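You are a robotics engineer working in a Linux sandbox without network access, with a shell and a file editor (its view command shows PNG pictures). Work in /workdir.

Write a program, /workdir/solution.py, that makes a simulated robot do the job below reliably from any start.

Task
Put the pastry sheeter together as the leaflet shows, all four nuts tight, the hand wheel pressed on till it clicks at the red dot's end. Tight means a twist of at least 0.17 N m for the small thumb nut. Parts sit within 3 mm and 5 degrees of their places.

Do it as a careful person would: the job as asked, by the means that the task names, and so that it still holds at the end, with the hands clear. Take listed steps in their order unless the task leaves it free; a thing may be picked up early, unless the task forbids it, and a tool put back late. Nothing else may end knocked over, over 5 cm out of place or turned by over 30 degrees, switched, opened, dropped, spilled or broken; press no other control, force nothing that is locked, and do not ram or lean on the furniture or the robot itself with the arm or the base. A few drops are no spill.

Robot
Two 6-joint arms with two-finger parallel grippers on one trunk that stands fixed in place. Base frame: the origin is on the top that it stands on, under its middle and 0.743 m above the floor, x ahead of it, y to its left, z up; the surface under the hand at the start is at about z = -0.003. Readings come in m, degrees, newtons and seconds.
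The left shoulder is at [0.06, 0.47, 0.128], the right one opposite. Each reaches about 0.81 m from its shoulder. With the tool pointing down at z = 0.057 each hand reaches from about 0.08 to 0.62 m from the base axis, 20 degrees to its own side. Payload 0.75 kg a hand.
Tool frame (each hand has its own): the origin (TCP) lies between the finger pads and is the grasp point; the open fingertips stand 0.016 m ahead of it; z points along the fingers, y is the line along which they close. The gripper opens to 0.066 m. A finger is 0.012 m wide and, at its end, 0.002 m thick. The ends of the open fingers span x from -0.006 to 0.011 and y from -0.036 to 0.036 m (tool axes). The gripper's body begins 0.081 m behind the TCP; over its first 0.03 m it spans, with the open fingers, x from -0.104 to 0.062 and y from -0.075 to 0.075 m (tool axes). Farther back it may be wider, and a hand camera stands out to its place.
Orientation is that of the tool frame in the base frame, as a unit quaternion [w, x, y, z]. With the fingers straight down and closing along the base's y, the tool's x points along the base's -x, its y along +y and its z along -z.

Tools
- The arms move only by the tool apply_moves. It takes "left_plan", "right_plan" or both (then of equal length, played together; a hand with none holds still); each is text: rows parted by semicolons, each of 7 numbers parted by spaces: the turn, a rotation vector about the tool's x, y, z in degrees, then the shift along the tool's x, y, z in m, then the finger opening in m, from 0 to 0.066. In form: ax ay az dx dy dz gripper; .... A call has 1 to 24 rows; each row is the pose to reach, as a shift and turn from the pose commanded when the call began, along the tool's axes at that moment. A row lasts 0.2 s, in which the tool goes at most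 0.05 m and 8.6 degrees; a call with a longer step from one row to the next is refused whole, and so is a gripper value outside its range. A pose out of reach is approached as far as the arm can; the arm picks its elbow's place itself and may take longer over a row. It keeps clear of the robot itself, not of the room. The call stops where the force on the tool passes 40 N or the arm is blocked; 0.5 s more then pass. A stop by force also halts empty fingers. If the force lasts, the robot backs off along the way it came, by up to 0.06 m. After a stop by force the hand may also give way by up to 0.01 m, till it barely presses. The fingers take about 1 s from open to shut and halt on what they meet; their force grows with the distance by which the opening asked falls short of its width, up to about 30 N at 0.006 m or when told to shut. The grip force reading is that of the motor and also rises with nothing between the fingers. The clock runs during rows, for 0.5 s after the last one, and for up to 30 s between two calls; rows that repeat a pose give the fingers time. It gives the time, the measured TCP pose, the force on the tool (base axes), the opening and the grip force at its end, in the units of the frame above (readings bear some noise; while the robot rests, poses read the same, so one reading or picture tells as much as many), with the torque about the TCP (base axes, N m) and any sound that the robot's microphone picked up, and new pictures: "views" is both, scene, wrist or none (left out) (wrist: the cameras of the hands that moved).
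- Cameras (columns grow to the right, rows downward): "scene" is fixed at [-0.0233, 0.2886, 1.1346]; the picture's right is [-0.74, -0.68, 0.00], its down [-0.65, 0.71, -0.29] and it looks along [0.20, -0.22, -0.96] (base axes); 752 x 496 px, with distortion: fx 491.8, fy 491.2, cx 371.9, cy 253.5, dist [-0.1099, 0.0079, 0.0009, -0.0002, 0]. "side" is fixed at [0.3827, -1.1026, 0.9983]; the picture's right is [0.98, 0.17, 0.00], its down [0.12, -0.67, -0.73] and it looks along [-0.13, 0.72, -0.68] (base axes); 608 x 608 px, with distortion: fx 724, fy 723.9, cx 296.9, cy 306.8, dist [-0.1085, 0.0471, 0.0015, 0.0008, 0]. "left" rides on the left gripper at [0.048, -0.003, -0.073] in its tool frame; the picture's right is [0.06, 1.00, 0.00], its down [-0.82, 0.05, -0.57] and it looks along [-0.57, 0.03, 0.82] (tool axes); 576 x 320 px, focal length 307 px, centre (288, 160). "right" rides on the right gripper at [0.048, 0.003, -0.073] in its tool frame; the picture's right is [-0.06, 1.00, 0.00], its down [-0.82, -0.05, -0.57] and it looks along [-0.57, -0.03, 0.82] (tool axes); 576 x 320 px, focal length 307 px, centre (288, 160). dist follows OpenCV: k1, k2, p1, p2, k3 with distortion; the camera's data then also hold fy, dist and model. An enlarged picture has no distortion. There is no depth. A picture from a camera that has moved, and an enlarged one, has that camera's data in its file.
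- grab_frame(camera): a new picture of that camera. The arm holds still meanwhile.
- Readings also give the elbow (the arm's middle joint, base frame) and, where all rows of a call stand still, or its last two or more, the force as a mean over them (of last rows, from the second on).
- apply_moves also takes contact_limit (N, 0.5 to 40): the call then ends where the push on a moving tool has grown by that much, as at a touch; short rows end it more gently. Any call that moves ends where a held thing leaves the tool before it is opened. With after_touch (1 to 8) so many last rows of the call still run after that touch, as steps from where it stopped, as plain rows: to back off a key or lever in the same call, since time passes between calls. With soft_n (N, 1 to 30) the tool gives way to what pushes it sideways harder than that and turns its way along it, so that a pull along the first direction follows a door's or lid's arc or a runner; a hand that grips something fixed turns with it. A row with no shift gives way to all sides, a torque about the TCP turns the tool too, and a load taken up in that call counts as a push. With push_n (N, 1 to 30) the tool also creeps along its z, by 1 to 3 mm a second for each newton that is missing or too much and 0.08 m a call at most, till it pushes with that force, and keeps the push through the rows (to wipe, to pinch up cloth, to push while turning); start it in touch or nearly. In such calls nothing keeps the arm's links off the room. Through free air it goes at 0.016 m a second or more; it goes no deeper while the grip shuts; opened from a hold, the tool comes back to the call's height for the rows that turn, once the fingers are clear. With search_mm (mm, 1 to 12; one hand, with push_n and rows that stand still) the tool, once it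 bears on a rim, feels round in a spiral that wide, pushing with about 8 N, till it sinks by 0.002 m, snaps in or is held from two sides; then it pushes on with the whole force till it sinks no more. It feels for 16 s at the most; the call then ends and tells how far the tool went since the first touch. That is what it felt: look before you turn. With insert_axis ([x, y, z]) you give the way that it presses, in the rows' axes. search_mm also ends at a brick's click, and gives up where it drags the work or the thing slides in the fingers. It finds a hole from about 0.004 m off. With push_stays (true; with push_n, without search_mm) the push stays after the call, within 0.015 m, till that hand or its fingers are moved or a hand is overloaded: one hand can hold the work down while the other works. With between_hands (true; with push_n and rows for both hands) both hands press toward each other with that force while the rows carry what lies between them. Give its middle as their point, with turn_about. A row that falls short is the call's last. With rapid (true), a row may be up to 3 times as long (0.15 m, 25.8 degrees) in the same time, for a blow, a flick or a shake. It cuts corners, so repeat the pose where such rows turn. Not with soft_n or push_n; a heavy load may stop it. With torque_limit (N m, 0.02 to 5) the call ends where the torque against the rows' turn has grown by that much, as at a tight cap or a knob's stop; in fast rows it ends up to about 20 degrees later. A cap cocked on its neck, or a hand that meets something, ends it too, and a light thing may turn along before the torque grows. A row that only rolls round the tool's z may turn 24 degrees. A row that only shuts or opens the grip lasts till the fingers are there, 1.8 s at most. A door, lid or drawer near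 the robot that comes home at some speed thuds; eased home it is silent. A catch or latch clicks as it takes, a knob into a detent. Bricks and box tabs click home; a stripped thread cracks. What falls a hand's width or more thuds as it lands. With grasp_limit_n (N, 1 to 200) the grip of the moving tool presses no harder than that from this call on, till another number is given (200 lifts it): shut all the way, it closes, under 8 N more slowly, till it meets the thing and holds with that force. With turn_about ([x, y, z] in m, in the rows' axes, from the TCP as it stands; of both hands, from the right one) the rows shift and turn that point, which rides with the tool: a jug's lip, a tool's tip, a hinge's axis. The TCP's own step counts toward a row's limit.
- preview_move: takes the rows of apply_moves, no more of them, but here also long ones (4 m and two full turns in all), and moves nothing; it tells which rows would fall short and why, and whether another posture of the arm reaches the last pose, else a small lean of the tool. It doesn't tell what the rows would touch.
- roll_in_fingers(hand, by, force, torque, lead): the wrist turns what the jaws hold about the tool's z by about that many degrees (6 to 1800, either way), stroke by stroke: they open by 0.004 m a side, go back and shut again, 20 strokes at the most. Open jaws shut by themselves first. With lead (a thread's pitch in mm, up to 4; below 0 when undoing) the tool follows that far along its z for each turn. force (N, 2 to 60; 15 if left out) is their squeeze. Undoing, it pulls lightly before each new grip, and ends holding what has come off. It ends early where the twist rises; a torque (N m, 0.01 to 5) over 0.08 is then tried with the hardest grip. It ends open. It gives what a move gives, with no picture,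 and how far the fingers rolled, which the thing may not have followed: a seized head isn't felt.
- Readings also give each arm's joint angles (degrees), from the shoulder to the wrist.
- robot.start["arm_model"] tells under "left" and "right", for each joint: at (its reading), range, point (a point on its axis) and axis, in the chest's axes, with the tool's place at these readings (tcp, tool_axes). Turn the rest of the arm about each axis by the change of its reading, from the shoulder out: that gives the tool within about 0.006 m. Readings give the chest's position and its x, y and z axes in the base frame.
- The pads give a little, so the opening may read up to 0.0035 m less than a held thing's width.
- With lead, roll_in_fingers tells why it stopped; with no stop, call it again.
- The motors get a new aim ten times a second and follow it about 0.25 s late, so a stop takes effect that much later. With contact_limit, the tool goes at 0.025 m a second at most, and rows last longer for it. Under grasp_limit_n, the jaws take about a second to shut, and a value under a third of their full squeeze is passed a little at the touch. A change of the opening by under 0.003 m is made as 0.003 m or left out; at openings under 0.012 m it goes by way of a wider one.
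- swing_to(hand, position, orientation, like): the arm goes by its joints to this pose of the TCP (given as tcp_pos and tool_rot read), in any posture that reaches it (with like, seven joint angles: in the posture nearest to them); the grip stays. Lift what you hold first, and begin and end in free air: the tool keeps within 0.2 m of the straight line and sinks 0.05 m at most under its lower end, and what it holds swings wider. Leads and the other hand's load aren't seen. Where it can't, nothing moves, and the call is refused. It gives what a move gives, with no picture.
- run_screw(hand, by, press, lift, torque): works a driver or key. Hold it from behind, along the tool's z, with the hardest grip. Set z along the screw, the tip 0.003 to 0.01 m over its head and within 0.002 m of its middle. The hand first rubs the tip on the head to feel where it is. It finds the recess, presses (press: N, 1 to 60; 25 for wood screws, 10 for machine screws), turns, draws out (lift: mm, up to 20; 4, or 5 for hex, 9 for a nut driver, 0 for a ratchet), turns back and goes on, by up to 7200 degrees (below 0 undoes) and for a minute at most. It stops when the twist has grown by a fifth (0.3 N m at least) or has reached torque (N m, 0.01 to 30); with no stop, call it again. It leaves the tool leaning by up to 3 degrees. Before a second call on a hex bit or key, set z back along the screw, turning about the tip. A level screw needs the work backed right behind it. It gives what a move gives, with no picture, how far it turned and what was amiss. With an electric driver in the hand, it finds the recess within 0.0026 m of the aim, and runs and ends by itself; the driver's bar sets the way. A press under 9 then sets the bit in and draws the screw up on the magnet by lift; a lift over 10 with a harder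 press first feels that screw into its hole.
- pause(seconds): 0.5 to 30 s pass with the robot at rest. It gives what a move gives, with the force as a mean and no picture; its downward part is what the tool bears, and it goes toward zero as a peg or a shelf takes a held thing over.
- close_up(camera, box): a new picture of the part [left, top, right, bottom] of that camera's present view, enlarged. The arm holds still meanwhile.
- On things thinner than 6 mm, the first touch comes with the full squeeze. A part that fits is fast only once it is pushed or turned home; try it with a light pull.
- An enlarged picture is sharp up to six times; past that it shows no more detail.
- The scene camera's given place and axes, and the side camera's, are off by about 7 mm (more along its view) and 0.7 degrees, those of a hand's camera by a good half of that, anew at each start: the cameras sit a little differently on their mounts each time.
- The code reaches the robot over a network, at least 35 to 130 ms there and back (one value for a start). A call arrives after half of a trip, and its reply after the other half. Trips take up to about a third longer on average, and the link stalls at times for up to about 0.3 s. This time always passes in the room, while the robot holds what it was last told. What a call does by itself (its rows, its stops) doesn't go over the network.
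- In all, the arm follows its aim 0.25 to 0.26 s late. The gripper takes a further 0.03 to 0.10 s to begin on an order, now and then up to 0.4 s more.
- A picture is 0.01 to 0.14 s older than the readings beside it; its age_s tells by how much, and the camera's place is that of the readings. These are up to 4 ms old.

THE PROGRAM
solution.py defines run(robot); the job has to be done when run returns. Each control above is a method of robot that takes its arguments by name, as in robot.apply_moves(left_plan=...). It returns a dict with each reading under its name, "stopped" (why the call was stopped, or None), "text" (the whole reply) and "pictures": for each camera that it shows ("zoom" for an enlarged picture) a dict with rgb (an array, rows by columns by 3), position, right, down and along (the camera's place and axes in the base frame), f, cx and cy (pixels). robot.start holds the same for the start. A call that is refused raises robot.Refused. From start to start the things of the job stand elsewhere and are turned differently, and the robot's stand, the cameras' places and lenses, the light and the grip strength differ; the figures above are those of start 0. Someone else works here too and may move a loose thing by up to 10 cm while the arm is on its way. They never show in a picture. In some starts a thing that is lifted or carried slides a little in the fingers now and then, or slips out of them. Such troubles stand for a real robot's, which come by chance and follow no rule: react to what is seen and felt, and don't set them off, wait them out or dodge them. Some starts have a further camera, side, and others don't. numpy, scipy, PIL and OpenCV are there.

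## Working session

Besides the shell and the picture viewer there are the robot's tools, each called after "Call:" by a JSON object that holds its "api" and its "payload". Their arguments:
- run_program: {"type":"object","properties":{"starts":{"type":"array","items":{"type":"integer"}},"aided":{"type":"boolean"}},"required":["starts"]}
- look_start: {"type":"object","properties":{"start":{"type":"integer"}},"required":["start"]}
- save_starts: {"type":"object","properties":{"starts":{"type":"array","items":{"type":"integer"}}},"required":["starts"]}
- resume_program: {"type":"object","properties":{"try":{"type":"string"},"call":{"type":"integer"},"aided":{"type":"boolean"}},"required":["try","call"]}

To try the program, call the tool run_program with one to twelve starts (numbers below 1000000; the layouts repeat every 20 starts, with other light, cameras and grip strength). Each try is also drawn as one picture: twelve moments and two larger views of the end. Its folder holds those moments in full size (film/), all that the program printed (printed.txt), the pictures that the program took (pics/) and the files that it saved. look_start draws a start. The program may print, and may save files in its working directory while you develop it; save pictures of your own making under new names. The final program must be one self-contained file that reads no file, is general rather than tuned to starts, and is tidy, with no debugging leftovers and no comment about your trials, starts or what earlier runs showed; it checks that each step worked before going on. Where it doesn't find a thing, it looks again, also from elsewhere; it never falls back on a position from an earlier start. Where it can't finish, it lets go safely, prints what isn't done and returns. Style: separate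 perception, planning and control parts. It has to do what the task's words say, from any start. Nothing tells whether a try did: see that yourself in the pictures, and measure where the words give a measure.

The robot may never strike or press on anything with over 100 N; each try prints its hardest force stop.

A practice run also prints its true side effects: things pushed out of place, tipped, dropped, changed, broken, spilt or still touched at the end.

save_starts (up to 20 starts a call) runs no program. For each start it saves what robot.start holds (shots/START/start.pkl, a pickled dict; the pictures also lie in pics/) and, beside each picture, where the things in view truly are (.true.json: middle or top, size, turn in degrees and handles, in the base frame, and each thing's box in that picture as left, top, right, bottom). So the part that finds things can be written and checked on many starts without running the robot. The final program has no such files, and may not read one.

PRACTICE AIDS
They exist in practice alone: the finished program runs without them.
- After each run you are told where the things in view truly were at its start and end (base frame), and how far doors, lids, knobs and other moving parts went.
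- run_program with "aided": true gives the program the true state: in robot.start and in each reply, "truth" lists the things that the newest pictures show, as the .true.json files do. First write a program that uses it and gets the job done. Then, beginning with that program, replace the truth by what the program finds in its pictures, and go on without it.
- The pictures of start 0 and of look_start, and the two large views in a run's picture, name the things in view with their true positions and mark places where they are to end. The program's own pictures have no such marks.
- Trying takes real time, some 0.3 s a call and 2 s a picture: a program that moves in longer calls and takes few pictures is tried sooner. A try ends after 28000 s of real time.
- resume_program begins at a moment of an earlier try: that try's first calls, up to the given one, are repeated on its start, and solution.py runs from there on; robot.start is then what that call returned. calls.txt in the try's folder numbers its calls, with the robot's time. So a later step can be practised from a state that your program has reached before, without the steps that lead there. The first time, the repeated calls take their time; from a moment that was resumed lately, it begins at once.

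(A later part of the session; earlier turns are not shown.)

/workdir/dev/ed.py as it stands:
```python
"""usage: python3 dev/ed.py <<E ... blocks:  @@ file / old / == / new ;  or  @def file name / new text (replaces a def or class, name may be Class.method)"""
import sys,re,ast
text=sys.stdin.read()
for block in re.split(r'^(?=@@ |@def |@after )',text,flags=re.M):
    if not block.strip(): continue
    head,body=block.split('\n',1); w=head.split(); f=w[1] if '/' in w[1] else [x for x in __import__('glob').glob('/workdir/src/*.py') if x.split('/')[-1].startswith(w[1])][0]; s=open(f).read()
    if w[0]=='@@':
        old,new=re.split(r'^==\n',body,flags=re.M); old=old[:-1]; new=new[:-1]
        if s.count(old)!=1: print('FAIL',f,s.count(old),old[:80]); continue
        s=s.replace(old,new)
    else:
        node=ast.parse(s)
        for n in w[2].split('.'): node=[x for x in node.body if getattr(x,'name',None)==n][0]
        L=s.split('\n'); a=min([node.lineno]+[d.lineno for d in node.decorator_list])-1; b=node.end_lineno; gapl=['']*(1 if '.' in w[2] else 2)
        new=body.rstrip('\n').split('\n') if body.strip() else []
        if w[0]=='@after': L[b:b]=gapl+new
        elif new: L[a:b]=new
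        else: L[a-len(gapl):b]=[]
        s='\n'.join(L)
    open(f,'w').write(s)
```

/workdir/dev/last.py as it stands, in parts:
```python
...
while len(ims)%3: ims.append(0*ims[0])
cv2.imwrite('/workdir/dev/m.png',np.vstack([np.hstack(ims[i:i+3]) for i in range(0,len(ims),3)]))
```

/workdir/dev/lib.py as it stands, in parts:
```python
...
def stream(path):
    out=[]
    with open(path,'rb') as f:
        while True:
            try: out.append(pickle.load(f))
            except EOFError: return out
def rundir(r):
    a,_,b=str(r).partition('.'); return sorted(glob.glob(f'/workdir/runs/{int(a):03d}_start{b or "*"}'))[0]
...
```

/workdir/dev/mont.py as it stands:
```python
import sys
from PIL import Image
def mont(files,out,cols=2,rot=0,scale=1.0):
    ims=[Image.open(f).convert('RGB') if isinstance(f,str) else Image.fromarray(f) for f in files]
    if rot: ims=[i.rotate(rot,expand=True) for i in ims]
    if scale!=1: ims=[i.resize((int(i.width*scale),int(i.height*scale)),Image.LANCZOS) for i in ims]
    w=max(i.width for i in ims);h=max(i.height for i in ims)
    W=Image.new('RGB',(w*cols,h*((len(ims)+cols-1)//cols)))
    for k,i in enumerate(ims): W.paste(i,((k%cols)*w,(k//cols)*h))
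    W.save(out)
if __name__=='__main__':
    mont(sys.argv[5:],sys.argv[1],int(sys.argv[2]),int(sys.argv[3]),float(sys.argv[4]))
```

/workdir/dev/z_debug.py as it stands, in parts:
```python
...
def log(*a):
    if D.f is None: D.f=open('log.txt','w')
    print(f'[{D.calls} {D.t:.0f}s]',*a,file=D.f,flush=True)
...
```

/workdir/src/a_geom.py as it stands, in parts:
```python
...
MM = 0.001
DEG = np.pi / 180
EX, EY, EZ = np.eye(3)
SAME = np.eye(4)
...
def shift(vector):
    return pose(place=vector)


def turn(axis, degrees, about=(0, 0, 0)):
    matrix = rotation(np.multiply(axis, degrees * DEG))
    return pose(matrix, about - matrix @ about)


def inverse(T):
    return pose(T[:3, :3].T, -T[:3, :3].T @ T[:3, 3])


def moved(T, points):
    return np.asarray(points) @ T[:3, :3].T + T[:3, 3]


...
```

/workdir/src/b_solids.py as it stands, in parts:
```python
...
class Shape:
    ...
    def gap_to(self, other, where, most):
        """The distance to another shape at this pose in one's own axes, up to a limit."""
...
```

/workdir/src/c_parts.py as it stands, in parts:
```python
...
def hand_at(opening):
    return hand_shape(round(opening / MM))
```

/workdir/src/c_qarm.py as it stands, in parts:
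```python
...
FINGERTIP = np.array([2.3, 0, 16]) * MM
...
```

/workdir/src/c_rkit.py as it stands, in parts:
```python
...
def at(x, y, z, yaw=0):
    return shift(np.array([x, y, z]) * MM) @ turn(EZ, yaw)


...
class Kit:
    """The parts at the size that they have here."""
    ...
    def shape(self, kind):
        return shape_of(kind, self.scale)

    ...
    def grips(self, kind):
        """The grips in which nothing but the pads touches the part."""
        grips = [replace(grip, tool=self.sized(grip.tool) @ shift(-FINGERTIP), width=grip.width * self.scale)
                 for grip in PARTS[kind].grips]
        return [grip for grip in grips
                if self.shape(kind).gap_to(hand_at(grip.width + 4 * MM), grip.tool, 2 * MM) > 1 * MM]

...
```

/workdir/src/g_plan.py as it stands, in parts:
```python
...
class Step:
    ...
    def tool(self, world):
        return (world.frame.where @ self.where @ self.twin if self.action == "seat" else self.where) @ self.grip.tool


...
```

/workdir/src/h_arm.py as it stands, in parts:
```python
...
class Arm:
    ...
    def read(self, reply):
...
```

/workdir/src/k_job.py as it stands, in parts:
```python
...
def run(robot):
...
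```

```bash
cd /workdir && for d in runs/04[012]*; do echo $d $(stat -c '%w' $d | cut -c12-19) $(stat -c '%y' $d/log.txt | cut -c12-19) $(stat -c '%y' $d/film.png| cut -c12-19) $(ls $d/pics/*.png | wc -l); done; ls -l --time-style=full-iso runs/042_start21 | cut -c24-; ls -l --time-style=full-iso runs/042_start21/pics | sed -n '2p;1000p;$p' | cut -c24-; awk '{print $3,$4}' runs/042_start21/calls.txt | head -3; head -3 runs/042_start21/calls.txt | cut -c1-200
```

```text
runs/040_start20 08:23:15 08:47:38 00:00:00 46
runs/041_start20 08:50:00 08:53:21 00:00:00 50
runs/042_start21 08:55:35 09:59:19 00:00:00 1033
runs/042_start22 08:55:34 09:53:16 00:00:00 1074
runs/042_start26 08:55:40 10:17:14 00:00:00 1266
runs/042_start27 08:55:41 09:22:33 00:00:00 575

t    47688 1970-01-01 00:00:00.000000000 +0000 calls.txt
t     6798 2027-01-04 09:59:22.461133223 +0000 end.pkl
t    37703 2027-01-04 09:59:21.140790598 +0000 end_scene.jpg
t    38747 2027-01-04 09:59:22.460162392 +0000 end_side.jpg
t     4096 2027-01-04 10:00:21.151751117 +0000 film
t  1349084 1970-01-01 00:00:00.000000000 +0000 film.png
t 69603978 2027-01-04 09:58:15.187745804 +0000 fits.pkl
t   261430 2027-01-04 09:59:19.207748505 +0000 log.txt
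t    69632 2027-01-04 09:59:22.444077191 +0000 pics
t      105 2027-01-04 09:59:19.207748505 +0000 printed.txt
t   146716 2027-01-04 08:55:36.008453033 +0000 solution.py
t   147378 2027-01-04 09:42:41.922314832 +0000 states.pkl
t    196 1970-01-01 00:00:00.000000000 +0000 000_left.json
t    277 1970-01-01 00:00:00.000000000 +0000 1872_side.json
t 250537 1970-01-01 00:00:00.000000000 +0000 999_right.png
s grab_frame
s close_up
s close_up
1 0.1 s grab_frame
2 0.2 s close_up
3 0.3 s close_up
```

```bash
cd /workdir && cat > dev/lr.sh <<'E'
#!/bin/bash
# lr.sh run.start from to [f] : log between two calls
d=$(ls -d /workdir/runs/$(printf %03d ${1%.*})_start${1#*.}); awk -F'[][]' -v a=$2 -v b=$3 '$2+0>=a && $2+0<=b' $d/log.txt | grep -v "${4:-fit#}\|^$\|CHECKPOINT" | tr -s ' ' | sed 's/\[ /[/g; s/ \]/]/g; s/^\[\([0-9]*\) [0-9]*s\]/\1/; s/\. / /g; s/\.\]/]/g; s/0\./\./g' | cut -c1-170
E
chmod +x dev/lr.sh; dev/lr.sh 42.21 470 540 | tail -22; echo; dev/lr.sh 42.21 1535 1590
```

```text
476 z=135 err [.1 .3 -.2 -.9 .5 .4] F [2 4 1] slip [.1 .2 -.7] T[-.4 -.1 -.8 .2]
479 z=116 err [.2 .3 .2 -.7 .4 1.2] F [1 2 2] slip [.2 .2 -.7] T[-.6 0 -.5 -.2]
482 z=110 err [.1 .3 -.1 .8 -.6 -.4] F [0 0 3] slip [.1 .3 -.7] T[-1 0 -.8 .1]
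485 z=110 err [-.1 -.4 .2 .1 -.5 -.2] F [-2 -4 -2] slip [.1 .3 -.7] T[-1.1 -.2 -.1 .8]
488 z=103 err [-.1 -.3 .1 .1 0 .6] F [1 0 1] slip [.1 .3 -.8] T[-1.2 .3 -.9 -.1]
491 z=88 err [-.1 -.3 .2 .1 .2 -0] F [0 1 2] slip [0 .3 -.7] T[-1.2 .2 -.9 .8]
494 z=73 err [.1 .2 -.2 -.3 .4 2.8] F [-1 -1 9] slip [0 .3 -.7] T[-1 -0 -.7 .2]
497 z=61 err [.5 .8 -.2 -.6 .6 15.1] F [-6 -5 16] slip [-.1 .4 -.7] T[-.9 -.1 -.8 .2]
500 z=79 err [-.2 -.1 .2 -0 -.1 1] F [-2 -2 -2] slip [-.3 .4 -.7] T[-.4 -.2 -.8 -.2]
503 z=72 err [.2 0 0 -.7 .8 4.2] F [-2 0 9] slip [-.4 .5 -.7] T[-.8 -.1 .1 -0]
506 z=79 err [0 -.2 .4 .2 .2 .8] F [0 1 -2] slip [-.5 .5 -.7] T[-.5 .4 -.7 -.4]
509 z=72 err [.2 -.1 -.1 -.1 .8 4] F [-2 0 11] slip [-.5 .5 -.7] T[-.3 -0 0 .1]
512 z=79 err [.2 -.1 .2 .3 .8 -.5] F [0 -1 -3] slip [-.6 .5 -.7] T[-.4 -0 -.4 -.2]
515 z=72 err [.2 .1 -.3 -.1 .8 4] F [-2 -1 9] slip [-.6 .5 -.7] T[-1.1 -.1 0 .3]
518 z=61 err [.6 .7 -.3 -.6 .7 15.1] F [-7 -6 17] slip [-.8 .6 -.7] T[-.9 -.2 -.1 .3]
521 z=79 err [-.2 -0 .5 -0 .2 -1.7] F [-1 0 -3] slip [-1 .6 -.7] T[-.4 -.4 -.4 .5]
524 z=72 err [.1 .3 .1 -0 .8 4.1] F [1 -1 3] slip [-1.1 .6 -.7] T[-.6 -0 -.2 -.1]
527 z=80 err [0 -.3 .2 -.2 .7 -1.2] F [-1 -2 0] slip [-1.2 .7 -.7] T[-.8 -.1 0 -.2]
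530 z=73 err [.2 .1 -.1 -.4 .9 4.1] F [-2 -1 11] slip [-1.3 .7 -.7] T[-.7 -.2 -.3 .1]
533 z=80 err [.1 -0 .2 -.1 .6 1.5] F [1 2 -2] slip [-1.3 .7 -.7] T[-.4 .2 -.8 -.2]
536 z=73 err [.2 0 -.3 .1 .9 4] F [-3 -1 9] slip [-1.4 .7 -.7] T[-.6 -.1 -.3 .3]
539 z=80 err [.2 .3 0 .1 .9 1] F [1 1 -3] slip [-1.4 .7 -.7] T[-.3 -.1 -.3 -0]

1549 PICKED nut w=21.9/22.7 off [.2 .1 0 -.8 .1 -.6]
1549 PLAN seat: nut right lean 0 drop 0 at [.09 -.03 .12] .1s
1555 WATCH from [-147 -91 199]
1560 z=146 err [.1 -.2 -.3 .2 1.8 -.4] F [3 6 0] slip [1.3 -.9 -.6] T[.8 -.1 -.7 -2.7]
1563 z=131 err [-.2 -.2 -0 -.4 -.5 .2] F [4 5 0] slip [1.3 -.9 -.5] T[.6 0 -.3 -3]
1566 z=129 err [-0 -.1 .2 -.4 .4 -.1] F [3 6 0] slip [1.3 -.9 -.5] T[.4 .1 -.2 -3.2]
1569 z=126 err [-.1 .1 -0 -.5 .1 2.4] F [4 4 3] slip [1.5 -1 -.5] T[.6 .4 -.2 -4]
1572 z=129 err [-.3 .2 -0 -.5 .1 -1.1] F [2 2 -4] slip [1.5 -1 -.4] T[.5 .4 -.1 -4]
1575 z=126 err [-.2 .2 0 -.5 .1 2.4] F [3 4 5] slip [1.6 -1 -.4] T[.6 .4 -.1 -4]
1578 z=129 err [-.1 -.1 .1 -.3 -.4 1.3] F [-2 -2 -1] slip [1.7 -1 -.4] T[.4 -.1 -.5 -4.1]
1581 z=126 err [-.6 -.8 -.1 -.1 -.2 2.4] F [2 4 0] slip [3 -1.3 -.3] T[1.3 -.2 -.2 -3.9]
1584 z=129 err [-0 0 -.1 -.1 .2 .1] F [4 5 1] slip [2.9 -1.3 -.3] T[1.2 .4 -.3 -3.9]
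1587 z=126 err [.1 .4 -0 -.2 .3 2.6] F [3 3 6] slip [2.9 -1.3 -.3] T[1.2 .4 -.3 -4]
1588 SETBACK the nut does not go into its place
1589 PLAN seat: nut right lean 0 drop 0 at [.09 -.03 .12] .1s
```

```bash
cd /workdir && cat > dev/pc.py <<'E'
"""pc.py run.start: call ... : montage of the pictures taken at (or next after) these calls; suffix z = zoom only, h = hand only"""
import cv2,glob,sys,numpy as np
ims=[]
for a in sys.argv[1:]:
    if a.endswith(':'):
        r,s=a[:-1].split('.'); F=sorted((int(x.split('/')[-1].split('_')[0]),x) for x in glob.glob(f'/workdir/runs/{int(r):03d}_start{s}/pics/*.png')); continue
    n,f=next((n,f) for n,f in F if n>=int(a.rstrip('zh')) and ('z' not in a or 'zoom' in f) and ('h' not in a or 'zoom' not in f))
    im=cv2.resize(cv2.imread(f),(432,240),interpolation=cv2.INTER_AREA); cv2.putText(im,f'{s}:{n}',(4,18),0,.6,(0,255,255),2); ims.append(im)
while len(ims)%3 and len(ims)>3: ims.append(0*ims[0])
cv2.imwrite('/workdir/dev/m.png',np.vstack([np.hstack(ims[i:i+3]) for i in range(0,len(ims),3)]))
E
dev/lr.sh 42.21 455 475 | grep -v IDENT; dev/lr.sh 42.26 290 360 | grep -v IDENT| head -18;  dev/lr.sh 42.26 790 850 | grep -v IDENT| head -14; python3 dev/pc.py 42.21: 496h 497z 506z 42.26: 380z 380h 860z
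```

```text
465 PICKED blue block w=18.6/19.1 off [.2 .7 .1 .2 0 -.2]
465 PLAN seat: blue block right lean 30 drop 1 at [.09 0 .05] .0s
471 WATCH from [-116 93 240]
291 z=99 err [.1 .1 -.5 .2 -.4 -2.3] F [2 2 1] slip [-0 -.3 .4] T[-.2 -.1 -.9 .5]
294 z=81 err [.3 0 -.4 .4 .5 3.6] F [0 -2 10] slip [-.1 -.3 .3] T[-.7 0 -.5 .4]
297 z=70 err [1 -.2 -.4 .4 .9 15.5] F [-3 -5 14] slip [-.3 -.2 .2] T[-.7 -.2 -.9 .4]
300 z=88 err [-.1 .1 -.3 -.3 .2 -.9] F [-1 0 -2] slip [-.4 -.1 .2] T[-.5 -.5 -1 .3]
303 z=81 err [.2 .1 -.2 -.3 1.1 3.2] F [1 2 4] slip [-.6 -0 .1] T[.2 -.2 -1.1 .2]
306 z=69 err [.9 .1 -.2 -.5 1 15.3] F [-4 -6 14] slip [-.9 .1 .1] T[.2 -.4 -.4 .2]
309 z=88 err [-.3 -.1 .2 -.1 .5 .1] F [-3 -4 -1] slip [-1 .1 0] T[-.2 -.6 -.5 -.2]
312 z=81 err [.2 -.1 .1 .1 1.3 4.6] F [1 2 5] slip [-1.2 .2 -0] T[-.6 -.3 -1 -.1]
315 z=88 err [-.3 0 -.1 .6 .3 1.1] F [2 1 -3] slip [-1.2 .2 -0] T[-.5 -.5 -1.1 .1]
318 z=81 err [.8 -0 -.5 .5 1.5 4.2] F [2 3 9] slip [-1.4 .3 -.1] T[-.6 -.5 -1.3 .5]
321 z=89 err [.1 .2 -0 -.4 .6 -1.2] F [-1 -1 -2] slip [-1.5 .3 -0] T[-.5 -.8 -1.1 0]
324 z=82 err [.3 -0 -.2 .2 1.5 3.3] F [-1 0 3] slip [-1.6 .4 -0] T[-.3 -.5 -.6 .2]
327 z=70 err [.8 -0 -.3 0 1.2 15.2] F [-4 -8 16] slip [-1.8 .4 -0] T[-.3 -.6 -.8 .3]
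330 z=88 err [-0 -0 .1 -.4 .9 .7] F [-2 -1 -2] slip [-2 .5 -0] T[.3 -.8 -.5 -.1]
333 z=81 err [.7 -.2 -.1 0 1.9 4.2] F [0 0 9] slip [-2.1 .5 -0] T[-.3 -.7 -1 .1]
336 z=88 err [.1 -.1 -.1 -.4 .9 -2.2] F [2 6 -4] slip [-2.2 .6 -0] T[-.6 -1 -.8 .1]
339 z=81 err [.8 -.1 -.3 -.4 1.9 4.1] F [1 2 8] slip [-2.3 .6 -0] T[.1 -.7 -1.1 .3]
342 z=88 err [.3 0 -.3 -.6 1.1 -1.8] F [0 2 -4] slip [-2.4 .7 -0] T[-.6 -1.1 -1.3 .3]
792 z=111 err [-0 .2 -.2 -.7 .2 .2] F [4 5 0] slip [-.5 -.8 -.3] T[-.7 0 -1.3 .2]
795 z=106 err [.1 -.1 .2 -.5 .5 .7] F [2 2 1] slip [-.6 -.8 -.4] T[-.7 -.2 -1 -.2]
798 z=106 err [.2 -.2 .1 .4 1.3 1.1] F [1 2 1] slip [-.6 -.8 -.4] T[-.9 .2 -.4 -.1]
801 z=106 err [-.1 -0 0 -.2 -.2 .3] F [4 5 0] slip [-.7 -.8 -.4] T[-.9 -.6 -.7 -0]
804 z=99 err [.1 0 -.1 -.2 .1 -2.2] F [1 1 1] slip [-.7 -.8 -.5] T[-.1 .4 -1.1 .1]
807 z=81 err [-0 .1 -.2 -.1 -.6 -1.6] F [-1 -1 1] slip [-.7 -.8 -.5] T[-0 0 -.5 .2]
810 z=65 err [0 0 -.1 .4 .4 7.4] F [-2 -4 12] slip [-.7 -.8 -.6] T[-.7 .1 -.9 .1]
813 z=57 err [.9 -.1 -.3 .6 .9 15.5] F [-2 -6 14] slip [-1 -.7 -.7] T[-.9 -.1 -.5 .3]
816 z=76 err [-.1 -0 .1 .2 .3 1.5] F [-1 -1 -2] slip [-1.2 -.7 -.7] T[.1 -.4 -.9 -.1]
819 z=69 err [.1 -.1 0 .3 .7 4.1] F [1 1 3] slip [-1.3 -.6 -.7] T[-.3 .2 -.6 -0]
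822 z=76 err [-.1 -.1 -.1 .6 .6 .6] F [0 -2 -3] slip [-1.5 -.6 -.8] T[-.8 -0 -1.2 .1]
825 z=69 err [-.1 .1 -.2 .5 .5 3.6] F [-2 -5 10] slip [-1.6 -.6 -.8] T[-.8 0 -1.2 .2]
828 z=57 err [.6 -.1 -.3 .6 .8 15.5] F [-4 -8 16] slip [-1.8 -.5 -.8] T[-.9 -.1 -.7 .3]
831 z=76 err [-0 -0 0 .7 .9 2.4] F [-2 -2 0] slip [-2 -.5 -.9] T[-.7 -.1 -1 -0]
```

View /workdir/dev/m.png

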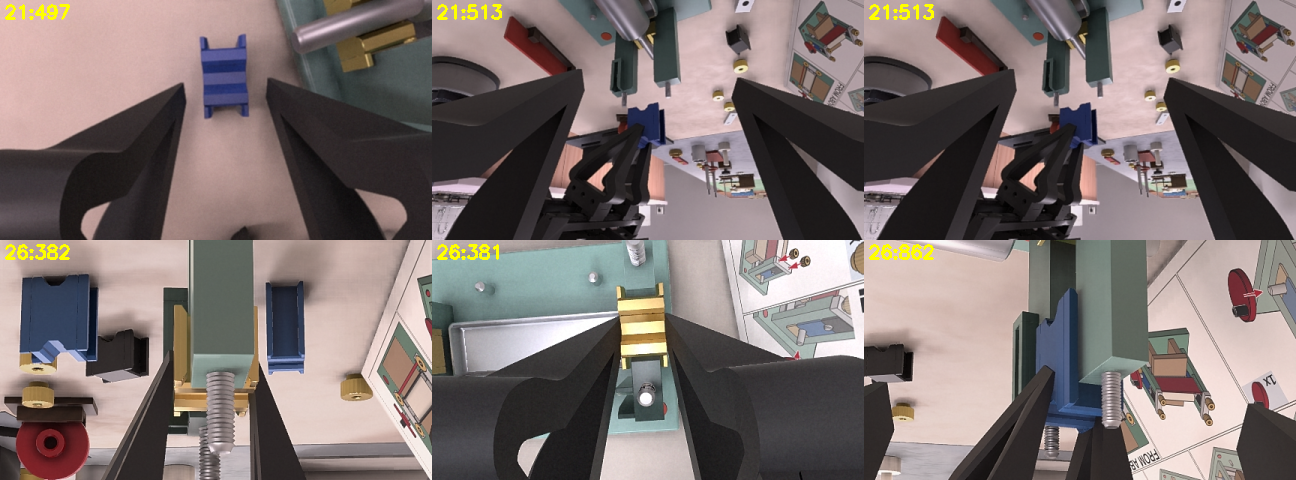

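```bash
cd /workdir && grep -h "PLAN seat: b[rl][au]" runs/042_start2[16]/log.txt | cut -c1-80; cat > dev/t26.py <<'E'
exec(open('dev/lib.py').read())
for kind,k,z,lean in (('blue block',1.005,76,30),('brass bearing',.965,85,22.5),('brass bearing',.965,85,15),('blue block',.965,72.7,30),('blue block',.965,72.7,22.5)):
    kit=Kit(k)
    g=min(kit.grips(kind),key=lambda g:np.linalg.norm(g.tool[:3,2]-(0,np.sin(lean*DEG),-np.cos(lean*DEG))))
    for tw in (SAME,turn(EZ,180)):
        T=at(85*k,0,z)@g.tool@shift(FINGERTIP)@tw@shift(-FINGERTIP)
        c=moved(inverse(T),np.array([72.1,-24.5,109.4])*k*MM)/MM
        print(kind,lean,'lip corner in tool',c,'beyond pad',abs(c[1])-9.5*k,'gap',hand_at(g.width).gap_to(kit.shape('frame'),inverse(T),.02)/MM)
E
python3 dev/t26.py; dev/lr.sh 42.26 1490 1530 | tail -9;  dev/lr.sh 42.22 1100 1170 | tail -16; dev/lr.sh 42.22 1300 1334 | tail -7
```

```text
[232 360s] PLAN seat: brass bearing left lean 0 drop 10 at [-0.09  0.    0.03] 0
[285 417s] PLAN seat: brass bearing right lean 0 drop 10 at [0.09 0.   0.03] 0.0
[405 568s] PLAN seat: blue block left lean 0 drop 1 at [-0.09  0.    0.05] 0.0s
[465 632s] PLAN seat: blue block right lean 30 drop 1 at [0.09 0.   0.05] 0.0s
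[607 745s] PLAN seat: blue block right lean 30 drop 1 at [0.09 0.   0.05] 0.0s
[770 881s] PLAN seat: blue block right lean 0 drop 1 at [0.09 0.   0.05] 0.0s
[886 1029s] PLAN seat: black bearing left lean 0 drop 4 at [-0.09  0.    0.09] 0
[934 1083s] PLAN seat: black bearing right lean 0 drop 4 at [0.09 0.   0.09] 0.0
[207 304s] PLAN seat: brass bearing right lean 15 drop 10 at [-0.08  0.    0.03]
[268 366s] PLAN seat: brass bearing right lean 30 drop 7 at [0.08 0.   0.03] 0.0
[413 476s] PLAN seat: brass bearing right lean 37 drop 4 at [0.08 0.   0.03] 0.0
[588 630s] PLAN seat: brass bearing left lean 7 drop 10 at [0.08 0.   0.03] 0.0s
[689 737s] PLAN seat: blue block right lean 23 drop 1 at [-0.08  0.    0.04] 0.0
[779 814s] PLAN seat: blue block right lean 30 drop 1 at [0.08 0.   0.04] 0.0s
[913 918s] PLAN seat: blue block right lean 37 drop 1 at [0.08 0.   0.04] 0.0s
[1084 1072s] PLAN seat: blue block left lean 15 drop 1 at [0.08 0.   0.04] 0.0s
[1179 1185s] PLAN seat: black bearing left lean 0 drop 4 at [-0.08  0.    0.08] 
[1226 1233s] PLAN seat: black bearing right lean 30 drop 4 at [0.08 0.   0.08] 0
blue block 30 lip corner in tool [-11.85 -12.96  -5.72] beyond pad 3.4170000000000176 gap 1.3334915969129504
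blue block 30 lip corner in tool [16.45 12.96 -5.72] beyond pad 3.4170000000000176 gap 3.9431684533764892
brass bearing 22.5 lip corner in tool [-14.99 -12.45  -5.96] beyond pad 3.2809999999999864 gap 3.2978872366137764
brass bearing 22.5 lip corner in tool [19.59 12.45 -5.96] beyond pad 3.2809999999999864 gap 4.085531083401539
brass bearing 15 lip corner in tool [-17.46 -12.45  -3.53] beyond pad 3.2809999999999864 gap 4.053627229983217
brass bearing 15 lip corner in tool [22.06 12.45 -3.53] beyond pad 3.2809999999999864 gap 4.085531083401539
blue block 30 lip corner in tool [-11.15 -12.45  -5.1 ] beyond pad 3.2809999999999864 gap 0.8834337472051982
blue block 30 lip corner in tool [15.75 12.45 -5.1 ] beyond pad 3.2809999999999864 gap 3.0231684533764924
blue block 22.5 lip corner in tool [-14.16 -12.45  -3.14] beyond pad 3.2809999999999864 gap 3.683256859612849
blue block 22.5 lip corner in tool [18.76 12.45 -3.14] beyond pad 3.2809999999999864 gap 3.700915698786153
1511 z=121 err [.7 .1 .1 -.7 .2 2.9] F [3 10 2] slip [3.7 -2.7 -.6] T[72.5 -258.6 -126.4 -25.1]
1514 z=124 err [.3 -.1 -.1 -.7 .2 -.7] F [-3 -3 -3] slip [3.6 -2.6 -.7] T[72.5 -258.6 -126.4 -24.9]
1517 z=121 err [.4 .2 .1 -.7 .2 2.8] F [2 2 7] slip [3.6 -2.6 -.7] T[72.5 -258.6 -126.3 -25.1]
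1520 z=124 err [.2 .2 0 -.7 .2 -.6] F [-4 -6 -3] slip [3.6 -2.6 -.7] T[72.5 -258.6 -126.4 -25]
1523 z=121 err [.2 .2 .1 -.7 .2 2.9] F [0 -1 2] slip [3.5 -2.6 -.8] T[72.5 -258.6 -126.4 -25.1]
1526 z=124 err [-.2 .3 0 -.7 .2 -.7] F [-4 -7 -3] slip [3.4 -2.6 -.8] T[72.5 -258.6 -126.3 -25]
1529 z=121 err [.1 0 -.1 -.7 .2 2.9] F [3 7 3] slip [3.4 -2.5 -.8] T[72.5 -258.6 -126.4 -24.9]
1530 SETBACK the nut does not go into its place
1530 PLAN seat: nut right lean 15 drop 0 at [-.08 -.03 .12] .0s
1128 z=135 err [-1.2 -1 -.7 4.6 -2.2 -11.2] F [1 0 1] slip [.7 -.3 3] T[291.6 -29.2 -126.2 .7]
1131 z=121 err [-.4 .3 -.4 .1 -.1 -3.6] F [1 -4 8] slip [1.5 1.6 1] T[295.8 -33.9 -119.8 -.6]
1134 z=121 err [-.3 .3 -.5 0 -.2 -3.6] F [2 0 5] slip [1.5 1.7 .9] T[295.9 -33.8 -119.8 -.5]
1137 z=121 err [0 .2 -.6 -0 -.2 -3.5] F [0 0 0] slip [1.5 1.8 .9] T[295.9 -33.7 -119.8 -.4]
1140 z=120 err [.1 .2 -.8 -0 -.3 -2] F [2 4 7] slip [1.5 1.9 .8] T[295.9 -33.7 -119.8 -.2]
1143 z=120 err [-.2 .3 -.6 -.1 -.3 -2] F [1 3 6] slip [1.4 2 .8] T[295.9 -33.7 -119.9 -.4]
1146 z=120 err [-.2 .3 -.6 -.1 -.3 -2] F [0 1 3] slip [1.4 2 .8] T[296 -33.6 -119.9 -.4]
1149 z=116 err [-.1 .3 -.6 -.1 -.3 1.5] F [-2 -1 5] slip [1.4 2.1 .8] T[296 -33.6 -119.9 -.4]
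1151 twist 50 .13 False
1153 nut at 5.7 F [1 3 -0]
1157 twist 50 .13 False
1160 > apply_moves stopped in row 4 (right hand): the torque grew by the amount asked; the commanded pose is now the measured one
1161 twist 50 .13 True
1163 nut at 6.0 F [2 4 2]
1167 twist 50 .13 False
1169 SETBACK the nut is no longer on its stud
1321 z=116 err [.2 1.7 -.1 -2.5 -.2 16] F [0 -2 25] slip [1.5 0 -1.8] T[298.2 -33.7 -134.3 9.2]
1324 z=120 err [.2 1.5 -0 -2.5 -.2 12.5] F [0 -4 17] slip [1.6 0 -1.9] T[298.2 -33.8 -134.3 9]
1327 z=120 err [1 .2 -0 -2.5 -.1 12.4] F [-1 -4 19] slip [3.1 -.5 -1.5] T[298.4 -33.7 -134.3 9]
1330 z=120 err [.6 1.8 -0 -2.4 -.1 12.6] F [2 7 13] slip [3 -.4 -1.6] T[298 -33.8 -134.5 9.1]
1333 z=116 err [.3 1.7 -.1 -2.5 -.2 15.9] F [1 1 25] slip [3.1 -.4 -1.8] T[298.2 -33.7 -134.2 9.1]
1334 SETBACK the nut does not go into its place
1334 PLAN seat: nut right lean 22 drop 0 at [-.08 .02 .11] .0s
```

```bash
cd /workdir && dev/lr.sh 42.22 1100 1128 xxx | tail -24; dev/lr.sh 42.22 1150 1170 xxx | grep fit; dev/lr.sh 42.22 960 1100 | grep -v "twist\|>" | head -30
```

```text
1119 fit#935 nut s=.48/.34 n=87 st=1.4 [4.38 -.1 -.03 .63 2.37 2.35]
1121 fit#936 frame s=.61/.70 n=331 st=.7 [.03 -.08 -.16 .03 -.19 .16]
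1122 fit#937 nut s=.54/.40 n=87 st=.9 [.09 .1 .01 .78 1.36 .26]
1122 fit#938 nut s=.80/.90 n=52 st=.5 [-.04 -.03 0 -.05 .06 -.35]
1122 fit#939 nut s=.80/.90 n=52 st=.4 [1.24 .01 .02 -.11 .39 -.35]
1122 fit#940 nut s=.54/.40 n=87 st=1.0 [-.85 .18 -0 .86 1.12 .52]
1122 fit#941 nut s=.54/.40 n=87 st=.8 [.34 .17 -.04 .86 1.64 .33]
1122 z=135 err [-.2 -.1 -.3 3.9 -2.7 -2.6] F [-1 -2 0] slip [.6 1.1 -.2] T[292.2 -28.5 -134.7 .3]
1124 fit#942 frame s=.62/.70 n=335 st=.5 [.11 -.01 -.02 -.08 .12 -.13]
1125 fit#943 nut s=.53/.41 n=88 st=1.0 [-.02 -.14 0 .64 1.51 .4]
1125 fit#944 nut s=.81/.91 n=52 st=.5 [-.01 .01 0 -.01 .01 -.47]
1125 fit#945 nut s=.81/.91 n=52 st=.3 [.7 -.02 .02 -.07 .22 -.49]
1125 fit#946 nut s=.53/.40 n=88 st=1.1 [-.5 -.11 -0 .71 1.43 .78]
1125 fit#947 nut s=.54/.41 n=88 st=.8 [.15 -.15 -.02 .72 1.76 .46]
1125 z=135 err [-.1 .2 -.6 4.6 -.9 .2] F [2 5 -1] slip [.6 1.2 -.2] T[291.4 -3.3 -137.6 .6]
1127 fit#948 frame s=.61/.71 n=329 st=.7 [-.04 -.06 -.05 -.07 -.13 -.67]
1128 fit#949 nut s=.32/.24 n=84 st=6.3 [-.56 .55 .29 .36 1.26 -3.1]
1128 fit#950 nut s=.80/.91 n=52 st=.7 [.1 -.04 0 -.04 -.09 .47]
1128 fit#951 nut s=.80/.91 n=52 st=.3 [1.26 -.02 .02 -.1 .34 -.25]
1128 fit#952 nut s=.40/.35 n=80 st=3.3 [-.17 .18 .09 -.43 -.4 -3.76]
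1128 fit#953 nut s=.39/.30 n=84 st=1.8 [-1.13 .75 .01 .02 .74 -3.35]
1128 fit#954 nut s=.82/.84 n=51 st=1.3 [-.08 .12 .06 -.18 -1.07 1.21]
1128 fit#955 nut s=.40/.37 n=78 st=2.0 [1.3 0 .05 -1.11 -.9 -1.4]
1128 z=135 err [-1.2 -1 -.7 4.6 -2.2 -11.2] F [1 0 1] slip [.7 -.3 3] T[291.6 -29.2 -126.2 .7]
1152 fit#1006 nut s=.49/.42 n=108 st=.8 [-.09 .08 -0 -.76 -.37 .36]
1153 fit#1007 frame s=.57/.67 n=447 st=1.8 [-.1 -.03 -.22 .26 -1.2 .6]
1162 fit#1008 nut s=.49/.41 n=113 st=2.9 [-.25 .01 0 -1.5 .73 .92]
1163 fit#1009 frame s=.61/.69 n=540 st=.7 [.12 -.03 -.01 .07 .38 -.2]
970 nut at 3.4 F [2 6 1]
988 nut at 2.9 F [2 6 0]
1006 nut at 2.3 F [2 4 -1]
1024 nut at 2.1 F [1 5 0]
1042 nut at 1.3 F [2 7 1]
1060 nut at .9 F [2 6 1]
1074 nut at .5 F [-0 -1 -1]
1084 nut at .3 F [-2 -6 -1]
1085 SEATED nut [0 0 -90 0 0 .3] s=.47 fast=1 T[296 17.2 -114.1 40]
1086 PLAN pick up: nut right lean 22 drop 0 at [.38 -.43 -0] 1.0s
```

```bash
cd /workdir && python3 dev/ed.py <<'E'
@@ dev/pc.py
/pics/*.png')); continue
==
/pics/*.png') if '/000_' not in x)
        C=[int(l.split()[0]) for l in open(f'/workdir/runs/{int(r):03d}_start{s}/calls.txt') if 'grab_frame' in l or 'close_up' in l]
        F=list(zip(C[-len(F):],[f for _,f in F])); continue
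E
python3 dev/pc.py 42.22: 1142h 1143z 1153h 1162z 1163h 1321z; grep -n "" runs/042_start22/calls.txt | sed -n '1163,1172p' | cut -c1-100 | tr '\n' ' '; dev/lr.sh 42.26 1640 2080 | grep -v "twist .* False\|>" | cut -c1-100 | awk 'NR<26 || NR>60' | head -50
```

```text
1163:1163 1509.0 s grab_frame 1164:1164 1510.9 s apply_moves 1165:1165 1512.1 s apply_moves 1166:1166 1515.6 s apply_moves 1167:1167 1516.6 s apply_moves 1168:1168 1519.2 s apply_moves 1169:1169 1520.5 s apply_moves 1170:1170 1523.4 s apply_moves 1171:1171 1527.8 s apply_moves 1172:1172 1528.6 s swing_to 1640 z=124 err [.1 .1 -0 -.5 .2 -.3] F [-3 -5 -2] slip [-.8 -1.9 .4] T[68.1 -257.2 -126.7 -21]
1643 z=121 err [.2 .1 0 -.5 .2 3.7] F [1 3 0] slip [-.9 -1.8 .3] T[68.1 -257.2 -127.2 -21]
1646 z=124 err [.3 -.1 -.1 -.6 .5 -1.7] F [-1 -3 -3] slip [-1 -1.8 .3] T[68.3 -257.5 -125.3 -2.9]
1649 z=124 err [-0 0 0 -.5 .1 -1.5] F [-2 -3 -1] slip [-1 -1.7 .3] T[68.2 -257.2 -125.5 -21]
1652 z=121 err [.3 -0 .3 -.5 .2 1.8] F [3 7 2] slip [-1 -1.7 .3] T[68.2 -257.3 -125.4 -21.3]
1656 nut at 5.7 F [0 -1 0]
1674 nut at 4.2 F [-1 -5 -2]
1692 nut at 2.7 F [1 0 0]
1710 nut at 1.2 F [-1 -6 -0]
1728 nut at .0 F [-1 -5 -1]
1732 twist 145 .13 True
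1734 nut at .0 F [0 4 1]
1742 twist 50 .28 True
1744 nut at .0 F [-1 -4 -1]
1745 SEATED nut [-0 -0 -165 0 0 0] s=.47 fast=1 T[72.8 -258.2 -119 40]
1746 PLAN pick up: nut right lean 30 drop 0 at [.46 -.31 -0] .6s
1771 PICKED nut w=2.9/21.9 off [.1 -.3 0 -1.9 -.2 2.2]
1771 PLAN seat: nut right lean 30 drop 0 at [-.08 .03 .12] .0s
1777 WATCH from [-153 195 178]
1782 z=141 err [.2 -.1 -.1 .1 0 1] F [2 2 0] slip [.6 -1 .3] T[72.7 -308.5 -144.2 -9.9]
1785 z=126 err [0 -.1 -.1 .5 -.1 0] F [4 6 0] slip [.6 -.9 -0] T[72.3 -308.5 -128.7 -9.9]
1788 z=124 err [.3 .1 .3 -.8 .2 .8] F [-1 -1 0] slip [.6 -.8 -.1] T[73.6 -308.8 -127.8 -1.3]
1791 z=124 err [2.7 .8 0 -1.2 1.8 -1] F [-4 -7 -2] slip [3 -.4 1.8] T[73.9 -310 -126 -10]
1794 z=124 err [.3 0 .3 -.9 1.2 -1.5] F [-3 -4 -4] slip [3.2 -.2 1.3] T[73.7 -309.7 -125.5 -1.3]
1797 z=121 err [0 .1 -.1 -1 .8 2.1] F [2 4 1] slip [3.3 -.1 1.1] T[73.8 -309.4 -125.7 -9.9]
```

View /workdir/dev/m.png

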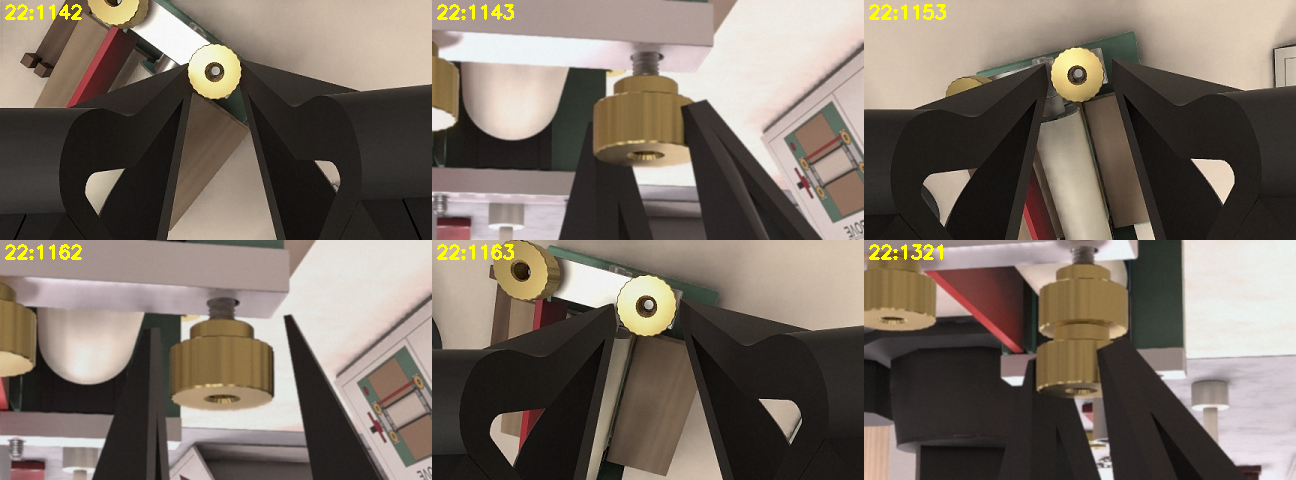

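```bash
cd /workdir && dev/lr.sh 42.26 1798 2080 | grep -v "twist .* False\|>" | cut -c1-30 | tr '\n' ';' | sed 's/nut at//g; s/twist//g' | cut -c1-1100; echo; dev/lr.sh 42.26 2240 2248 xxx; dev/lr.sh 42.26 2350 2358 xxx|tail -3;  dev/lr.sh 42.21 1949 1956 xxx;  dev/lr.sh 42.21 1974 1986 | head -8; cat > dev/t27.py <<'E'
exec(open('dev/lib.py').read())
for run in sys.argv[1:]:
    last=None; calls={int(m[2]):m[1] for m in re.finditer(r'\[(\d+) \d+s\] +fit#(\d+)',open(rundir(run)+'/log.txt').read())}; out=[]
    for r in stream(rundir(run)+'/fits.pkl'):
        f=[t for t in r['truth'] or [] if 'frame' in t['name']]
        if f:
            v=np.r_[np.array(f[0]['centre'][:2])/MM,f[0]['yaw']]
            if last is None: last=v
            if np.abs(v-last).max()>2.5: out.append(f"{calls[r['n']]}:{(v-last).round().astype(int).tolist()}"); last=v
    print(run,'frame moves',' '.join(out[:8]))
E
python3 dev/t27.py 42.22 42.26; python3 dev/pc.py 42.26: 2247h 2331h 2357h 42.21: 1955h 1985h 42.22: 1414h
```

```text
1800 z=124 err [.2 -.1 .1 .7 -;1803 z=124 err [.3 .1 -0 .8 .4;1806 z=121 err [.3 0 -.2 -.7 .;1810  6.2 F [2 5 1];1828  5.8 F [3 6 0];1846  5.4 F [1 3 -1];1864  5.0 F [2 4 0];1882  4.5 F [2 4 -0];1900  4.1 F [2 4 0];1918  3.5 F [2 5 1];1936  3.0 F [3 6 1];1954  2.6 F [2 5 0];1972  2.2 F [2 5 0];1990  1.7 F [2 4 0];2008  1.1 F [3 5 0];2026  .7 F [3 6 1];2044  .2 F [2 6 1];2060  45 .13 True;2062  .2 F [-3 -5 -2];2076 SETBACK the nut is no lon;

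2240 SETBACK the nut does not go into its place
2241 PLAN take over: nut right lean 46 drop 0 at [.25 -.11 .13] 1.8s
2244 fit#2626 nut s=.82/.97 n=70 st=1.8 [.34 .21 -.05 .13 -.45 -3.96]
2247 fit#2627 nut s=.59/.00 n=11 st=.8 [1 -.1 0 -.33 -1.19 -1.17]
2247 SETBACK the nut is not where it was
2248 PLAN seat: nut left lean 1 drop 0 at [-.08 .03 .12] .1s
2357 > apply_moves stops so far: 1, the hardest at 54 N
2358 > apply_moves stops so far: 1, the hardest at 54 N
2358 SETBACK the fingers did not close on the nut as they should
1949 SETBACK the nut does not go into its place
1949 PLAN take over: nut left lean 46 drop 0 at [.25 .11 .14] 2.2s
1952 fit#2241 nut s=.23/.05 n=76 st=3.8 [3.58 1.11 .19 -1.47 -2.35 5.14]
1955 fit#2242 nut s=.10/.00 n=13 st=.7 [.5 .81 0 -.59 -1.46 -.39]
1955 SETBACK the nut is not where it was
1956 PLAN take over: nut left lean 54 drop 0 at [.25 .01 .14] 2.3s
1974 > apply_moves left hand out of reach, approached as far as the arm can: row 3 (row 3: joint 6 at its end (1 is at the shoulder); short by .003 m and 6.0 degrees)
1978 > apply_moves left hand out of reach, approached as far as the arm can: row 5 (row 5: joint 6 at its end (1 is at the shoulder); short by .005 m and 7.0 degrees)
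1982 > apply_moves left hand out of reach, approached as far as the arm can: row 2 (row 2: joint 6 at its end (1 is at the shoulder); short by .003 m and 3.0 degrees)
1985 SETBACK the nut is not where it was
1986 PLAN take over: nut left lean 52 drop 0 at [.25 .01 .14] 1.1s
1986 REFUSED swing_to it found no way there; nothing moved
1986 SETBACK there is no free way for the arm
1986 PLAN take over: nut left lean 52 drop 0 at [.25 -.09 .14] 1.2s
42.22 frame moves 1673:[4, 68, -15] 1679:[15, -6, -9] 1691:[116, 60, -57] 1855:[1, 3, 2]
42.26 frame moves 2273:[-14, 9, -4]
```

View /workdir/dev/m.png

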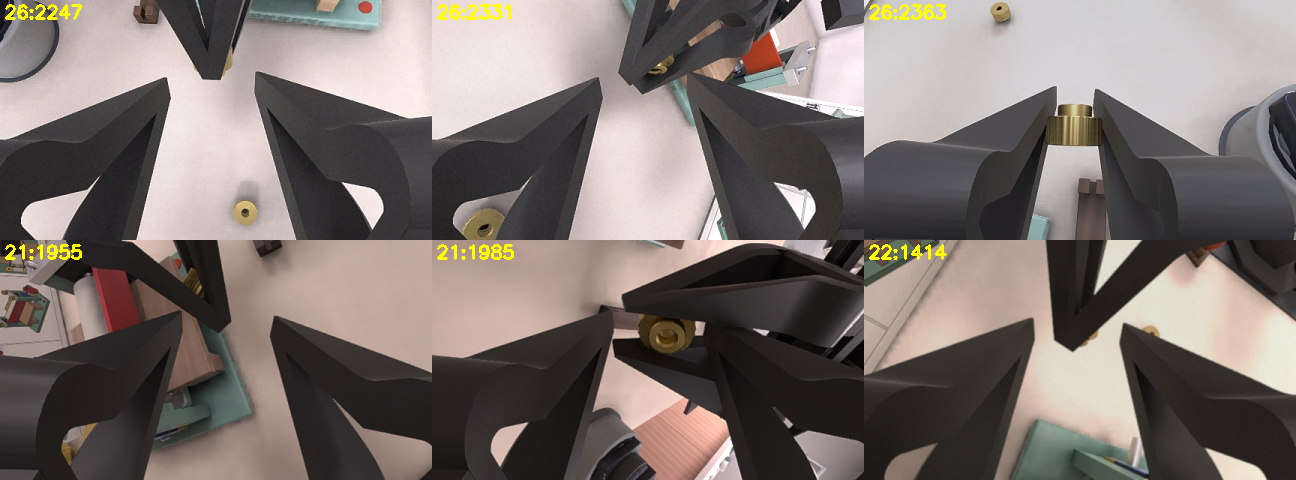

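```bash
cd /workdir && dev/lr.sh 42.22 1651 1695 "fit#\|stops so far: ., the hardest at .. N$" | cut -c1-200| head -14;  dev/lr.sh 42.27 484 640 | grep -v "z=" | cut -c1-90 | head -24; cat dev/t14.py; python3 dev/pc.py 42.22: 1658h 1673h 1679h
```

```text
1651 SETBACK the nut does not go into its place
1652 PLAN take over: nut right lean 48 drop 0 at [.33 -.11 .14] 1.9s
1655 > apply_moves stops so far: 3, the hardest at 49 N | stopped in row 3 (left hand): the force on the tool passed its limit at 49 N (the readings are from after the st
1655 SETBACK the arm was stopped on its way
1655 PLAN take over: nut right lean 48 drop 0 at [.33 -.01 .14] 1.9s
1657 > apply_moves stops so far: 4, the hardest at 51 N | stopped in row 3 (left hand): the force on the tool passed its limit at 51 N (the readings are from after the st
1657 SETBACK the nut has slipped out of the fingers
1676 IDENT nut [270 184] face 0 [305 168] T[419.7 -12.3 -.4 -4.5]
1682 IDENT nut [326 170] NO
1688 IDENT nut [200 164] NO
1691 IDENT nut [639 254] face 1 [631 250] T[413.3 -89.7 -3.2 11.6]
1691 PLAN pick up: nut left lean 0 drop 0 at [.3 .17 -0] 2.1s
1694 SETBACK the nut is not where it was
484 SEATED brass bearing [-.1 -.5 -.3 .2 .5 -.2] s=.67 fast=0 T[1 -.9 -0 0]
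485 PLAN pick up: brass bearing left lean 52 drop 0 at [.57 .22 .01] .6s
490 SETBACK the brass bearing is not where it was
509 IDENT brass bearing [587 289] NO
515 IDENT brass bearing [566 236] NO
523 IDENT brass bearing [675 152] NO
529 IDENT brass bearing [587 219] NO
535 IDENT brass bearing [557 240] NO
543 IDENT brass bearing [607 234] NO
549 IDENT brass bearing [647 200] NO
555 IDENT brass bearing [570 239] NO
585 SETBACK there is no free way for the arm
590 IDENT brass bearing [103 -91] face 0 [104 -91] T[2.9 .3 -0 .9]
590 PLAN pick up: brass bearing right lean 8 drop 0 at [.1 -.09 -.01] .2s
602 PICKED brass bearing w=18.6/19.0 off [.3 -0 -.1 -.4 0 -.6]
602 PLAN seat: brass bearing right lean 8 drop 13 at [.09 0 .03] .0s
607 WATCH from [12 -226 322]
640 SEATED brass bearing [-.4 -.1 .2 -.2 .4 .2] s=.47 fast=0 T[0 1 -0 1]
exec(open('/workdir/dev/lib.py').read())
def world_of(s):
    th=truth(s); tp,k=true_poses(th); w=World(); w.kit=Kit(k)
    for kind,T in tp:
        t=Thing(kind,w.kit.shape(kind),T,2.)
        if kind=='frame': w.frame=t; w.level=T[2,3]; t.where=shift(FEET*EZ)@T
        else: w.loose.append(t)
    return w
def chain(w,th,seat):
    starts=[(t,t.where) for t in th]; out=''; t0=time.time(); c=None
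    for _ in range(9):
        c=next_step(w,starts,seat)
        if c is None: out+='NONE'; break
        T=w.frame.where@seat@c.twin if c.action=='seat' else c.where
        out+={'pick up':c.hand[0].upper(),'set down':'_','take over':'H','seat':'>'}[c.action]+'%.0f'%slant_of((T@c.grip.tool)[:3,2])
        if c.action=='seat': break
        c.thing.where=c.where; starts=[(c.thing,c.where if c.action=='set down' else Hold(c.hand,c.grip))]
    return out+(f'({time.time()-t0:.0f}s)' if time.time()-t0>4 else ''),c.thing if c else th[0]
for a in sys.argv[1:]:
    s=int(a.rstrip('f')); w=world_of(s); out=[]
    w.loose.append(Thing('wheel',w.kit.shape('wheel'),shift((.2,-.33,w.level))@turn(EZ,47*s)@w.kit.sized(STANDS['wheel stand']['wheel'])))
    for kind,part in PARTS.items():
        for i,seat in enumerate(part.seats):
            seat=w.kit.sized(seat); th=[t for t in w.loose if t.kind==kind]
            if not th: continue
            x=th[0]; T0=x.where
            if 'f' in a:
                for j,f in enumerate(part.faces[:4] if i==0 else []):
                    if j or kind in ('guard','wheel'): x.where=shift((*T0[:2,3],w.level))@turn(EZ,heading(T0[:3,0]))@w.kit.lie(kind,f); out.append(f'{kind[:3]}{j}:'+chain(w,[x],seat)[0])
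            else:
                o,x=chain(w,th,seat); out.append(kind[:3]+':'+o)
            if kind=='nut' and i<3: w.loose.append(replace(x,where=T0))
            w.loose.remove(x); x.where=seat; w.seated.append(x)
    print(s,' '.join(out),flush=True)
```

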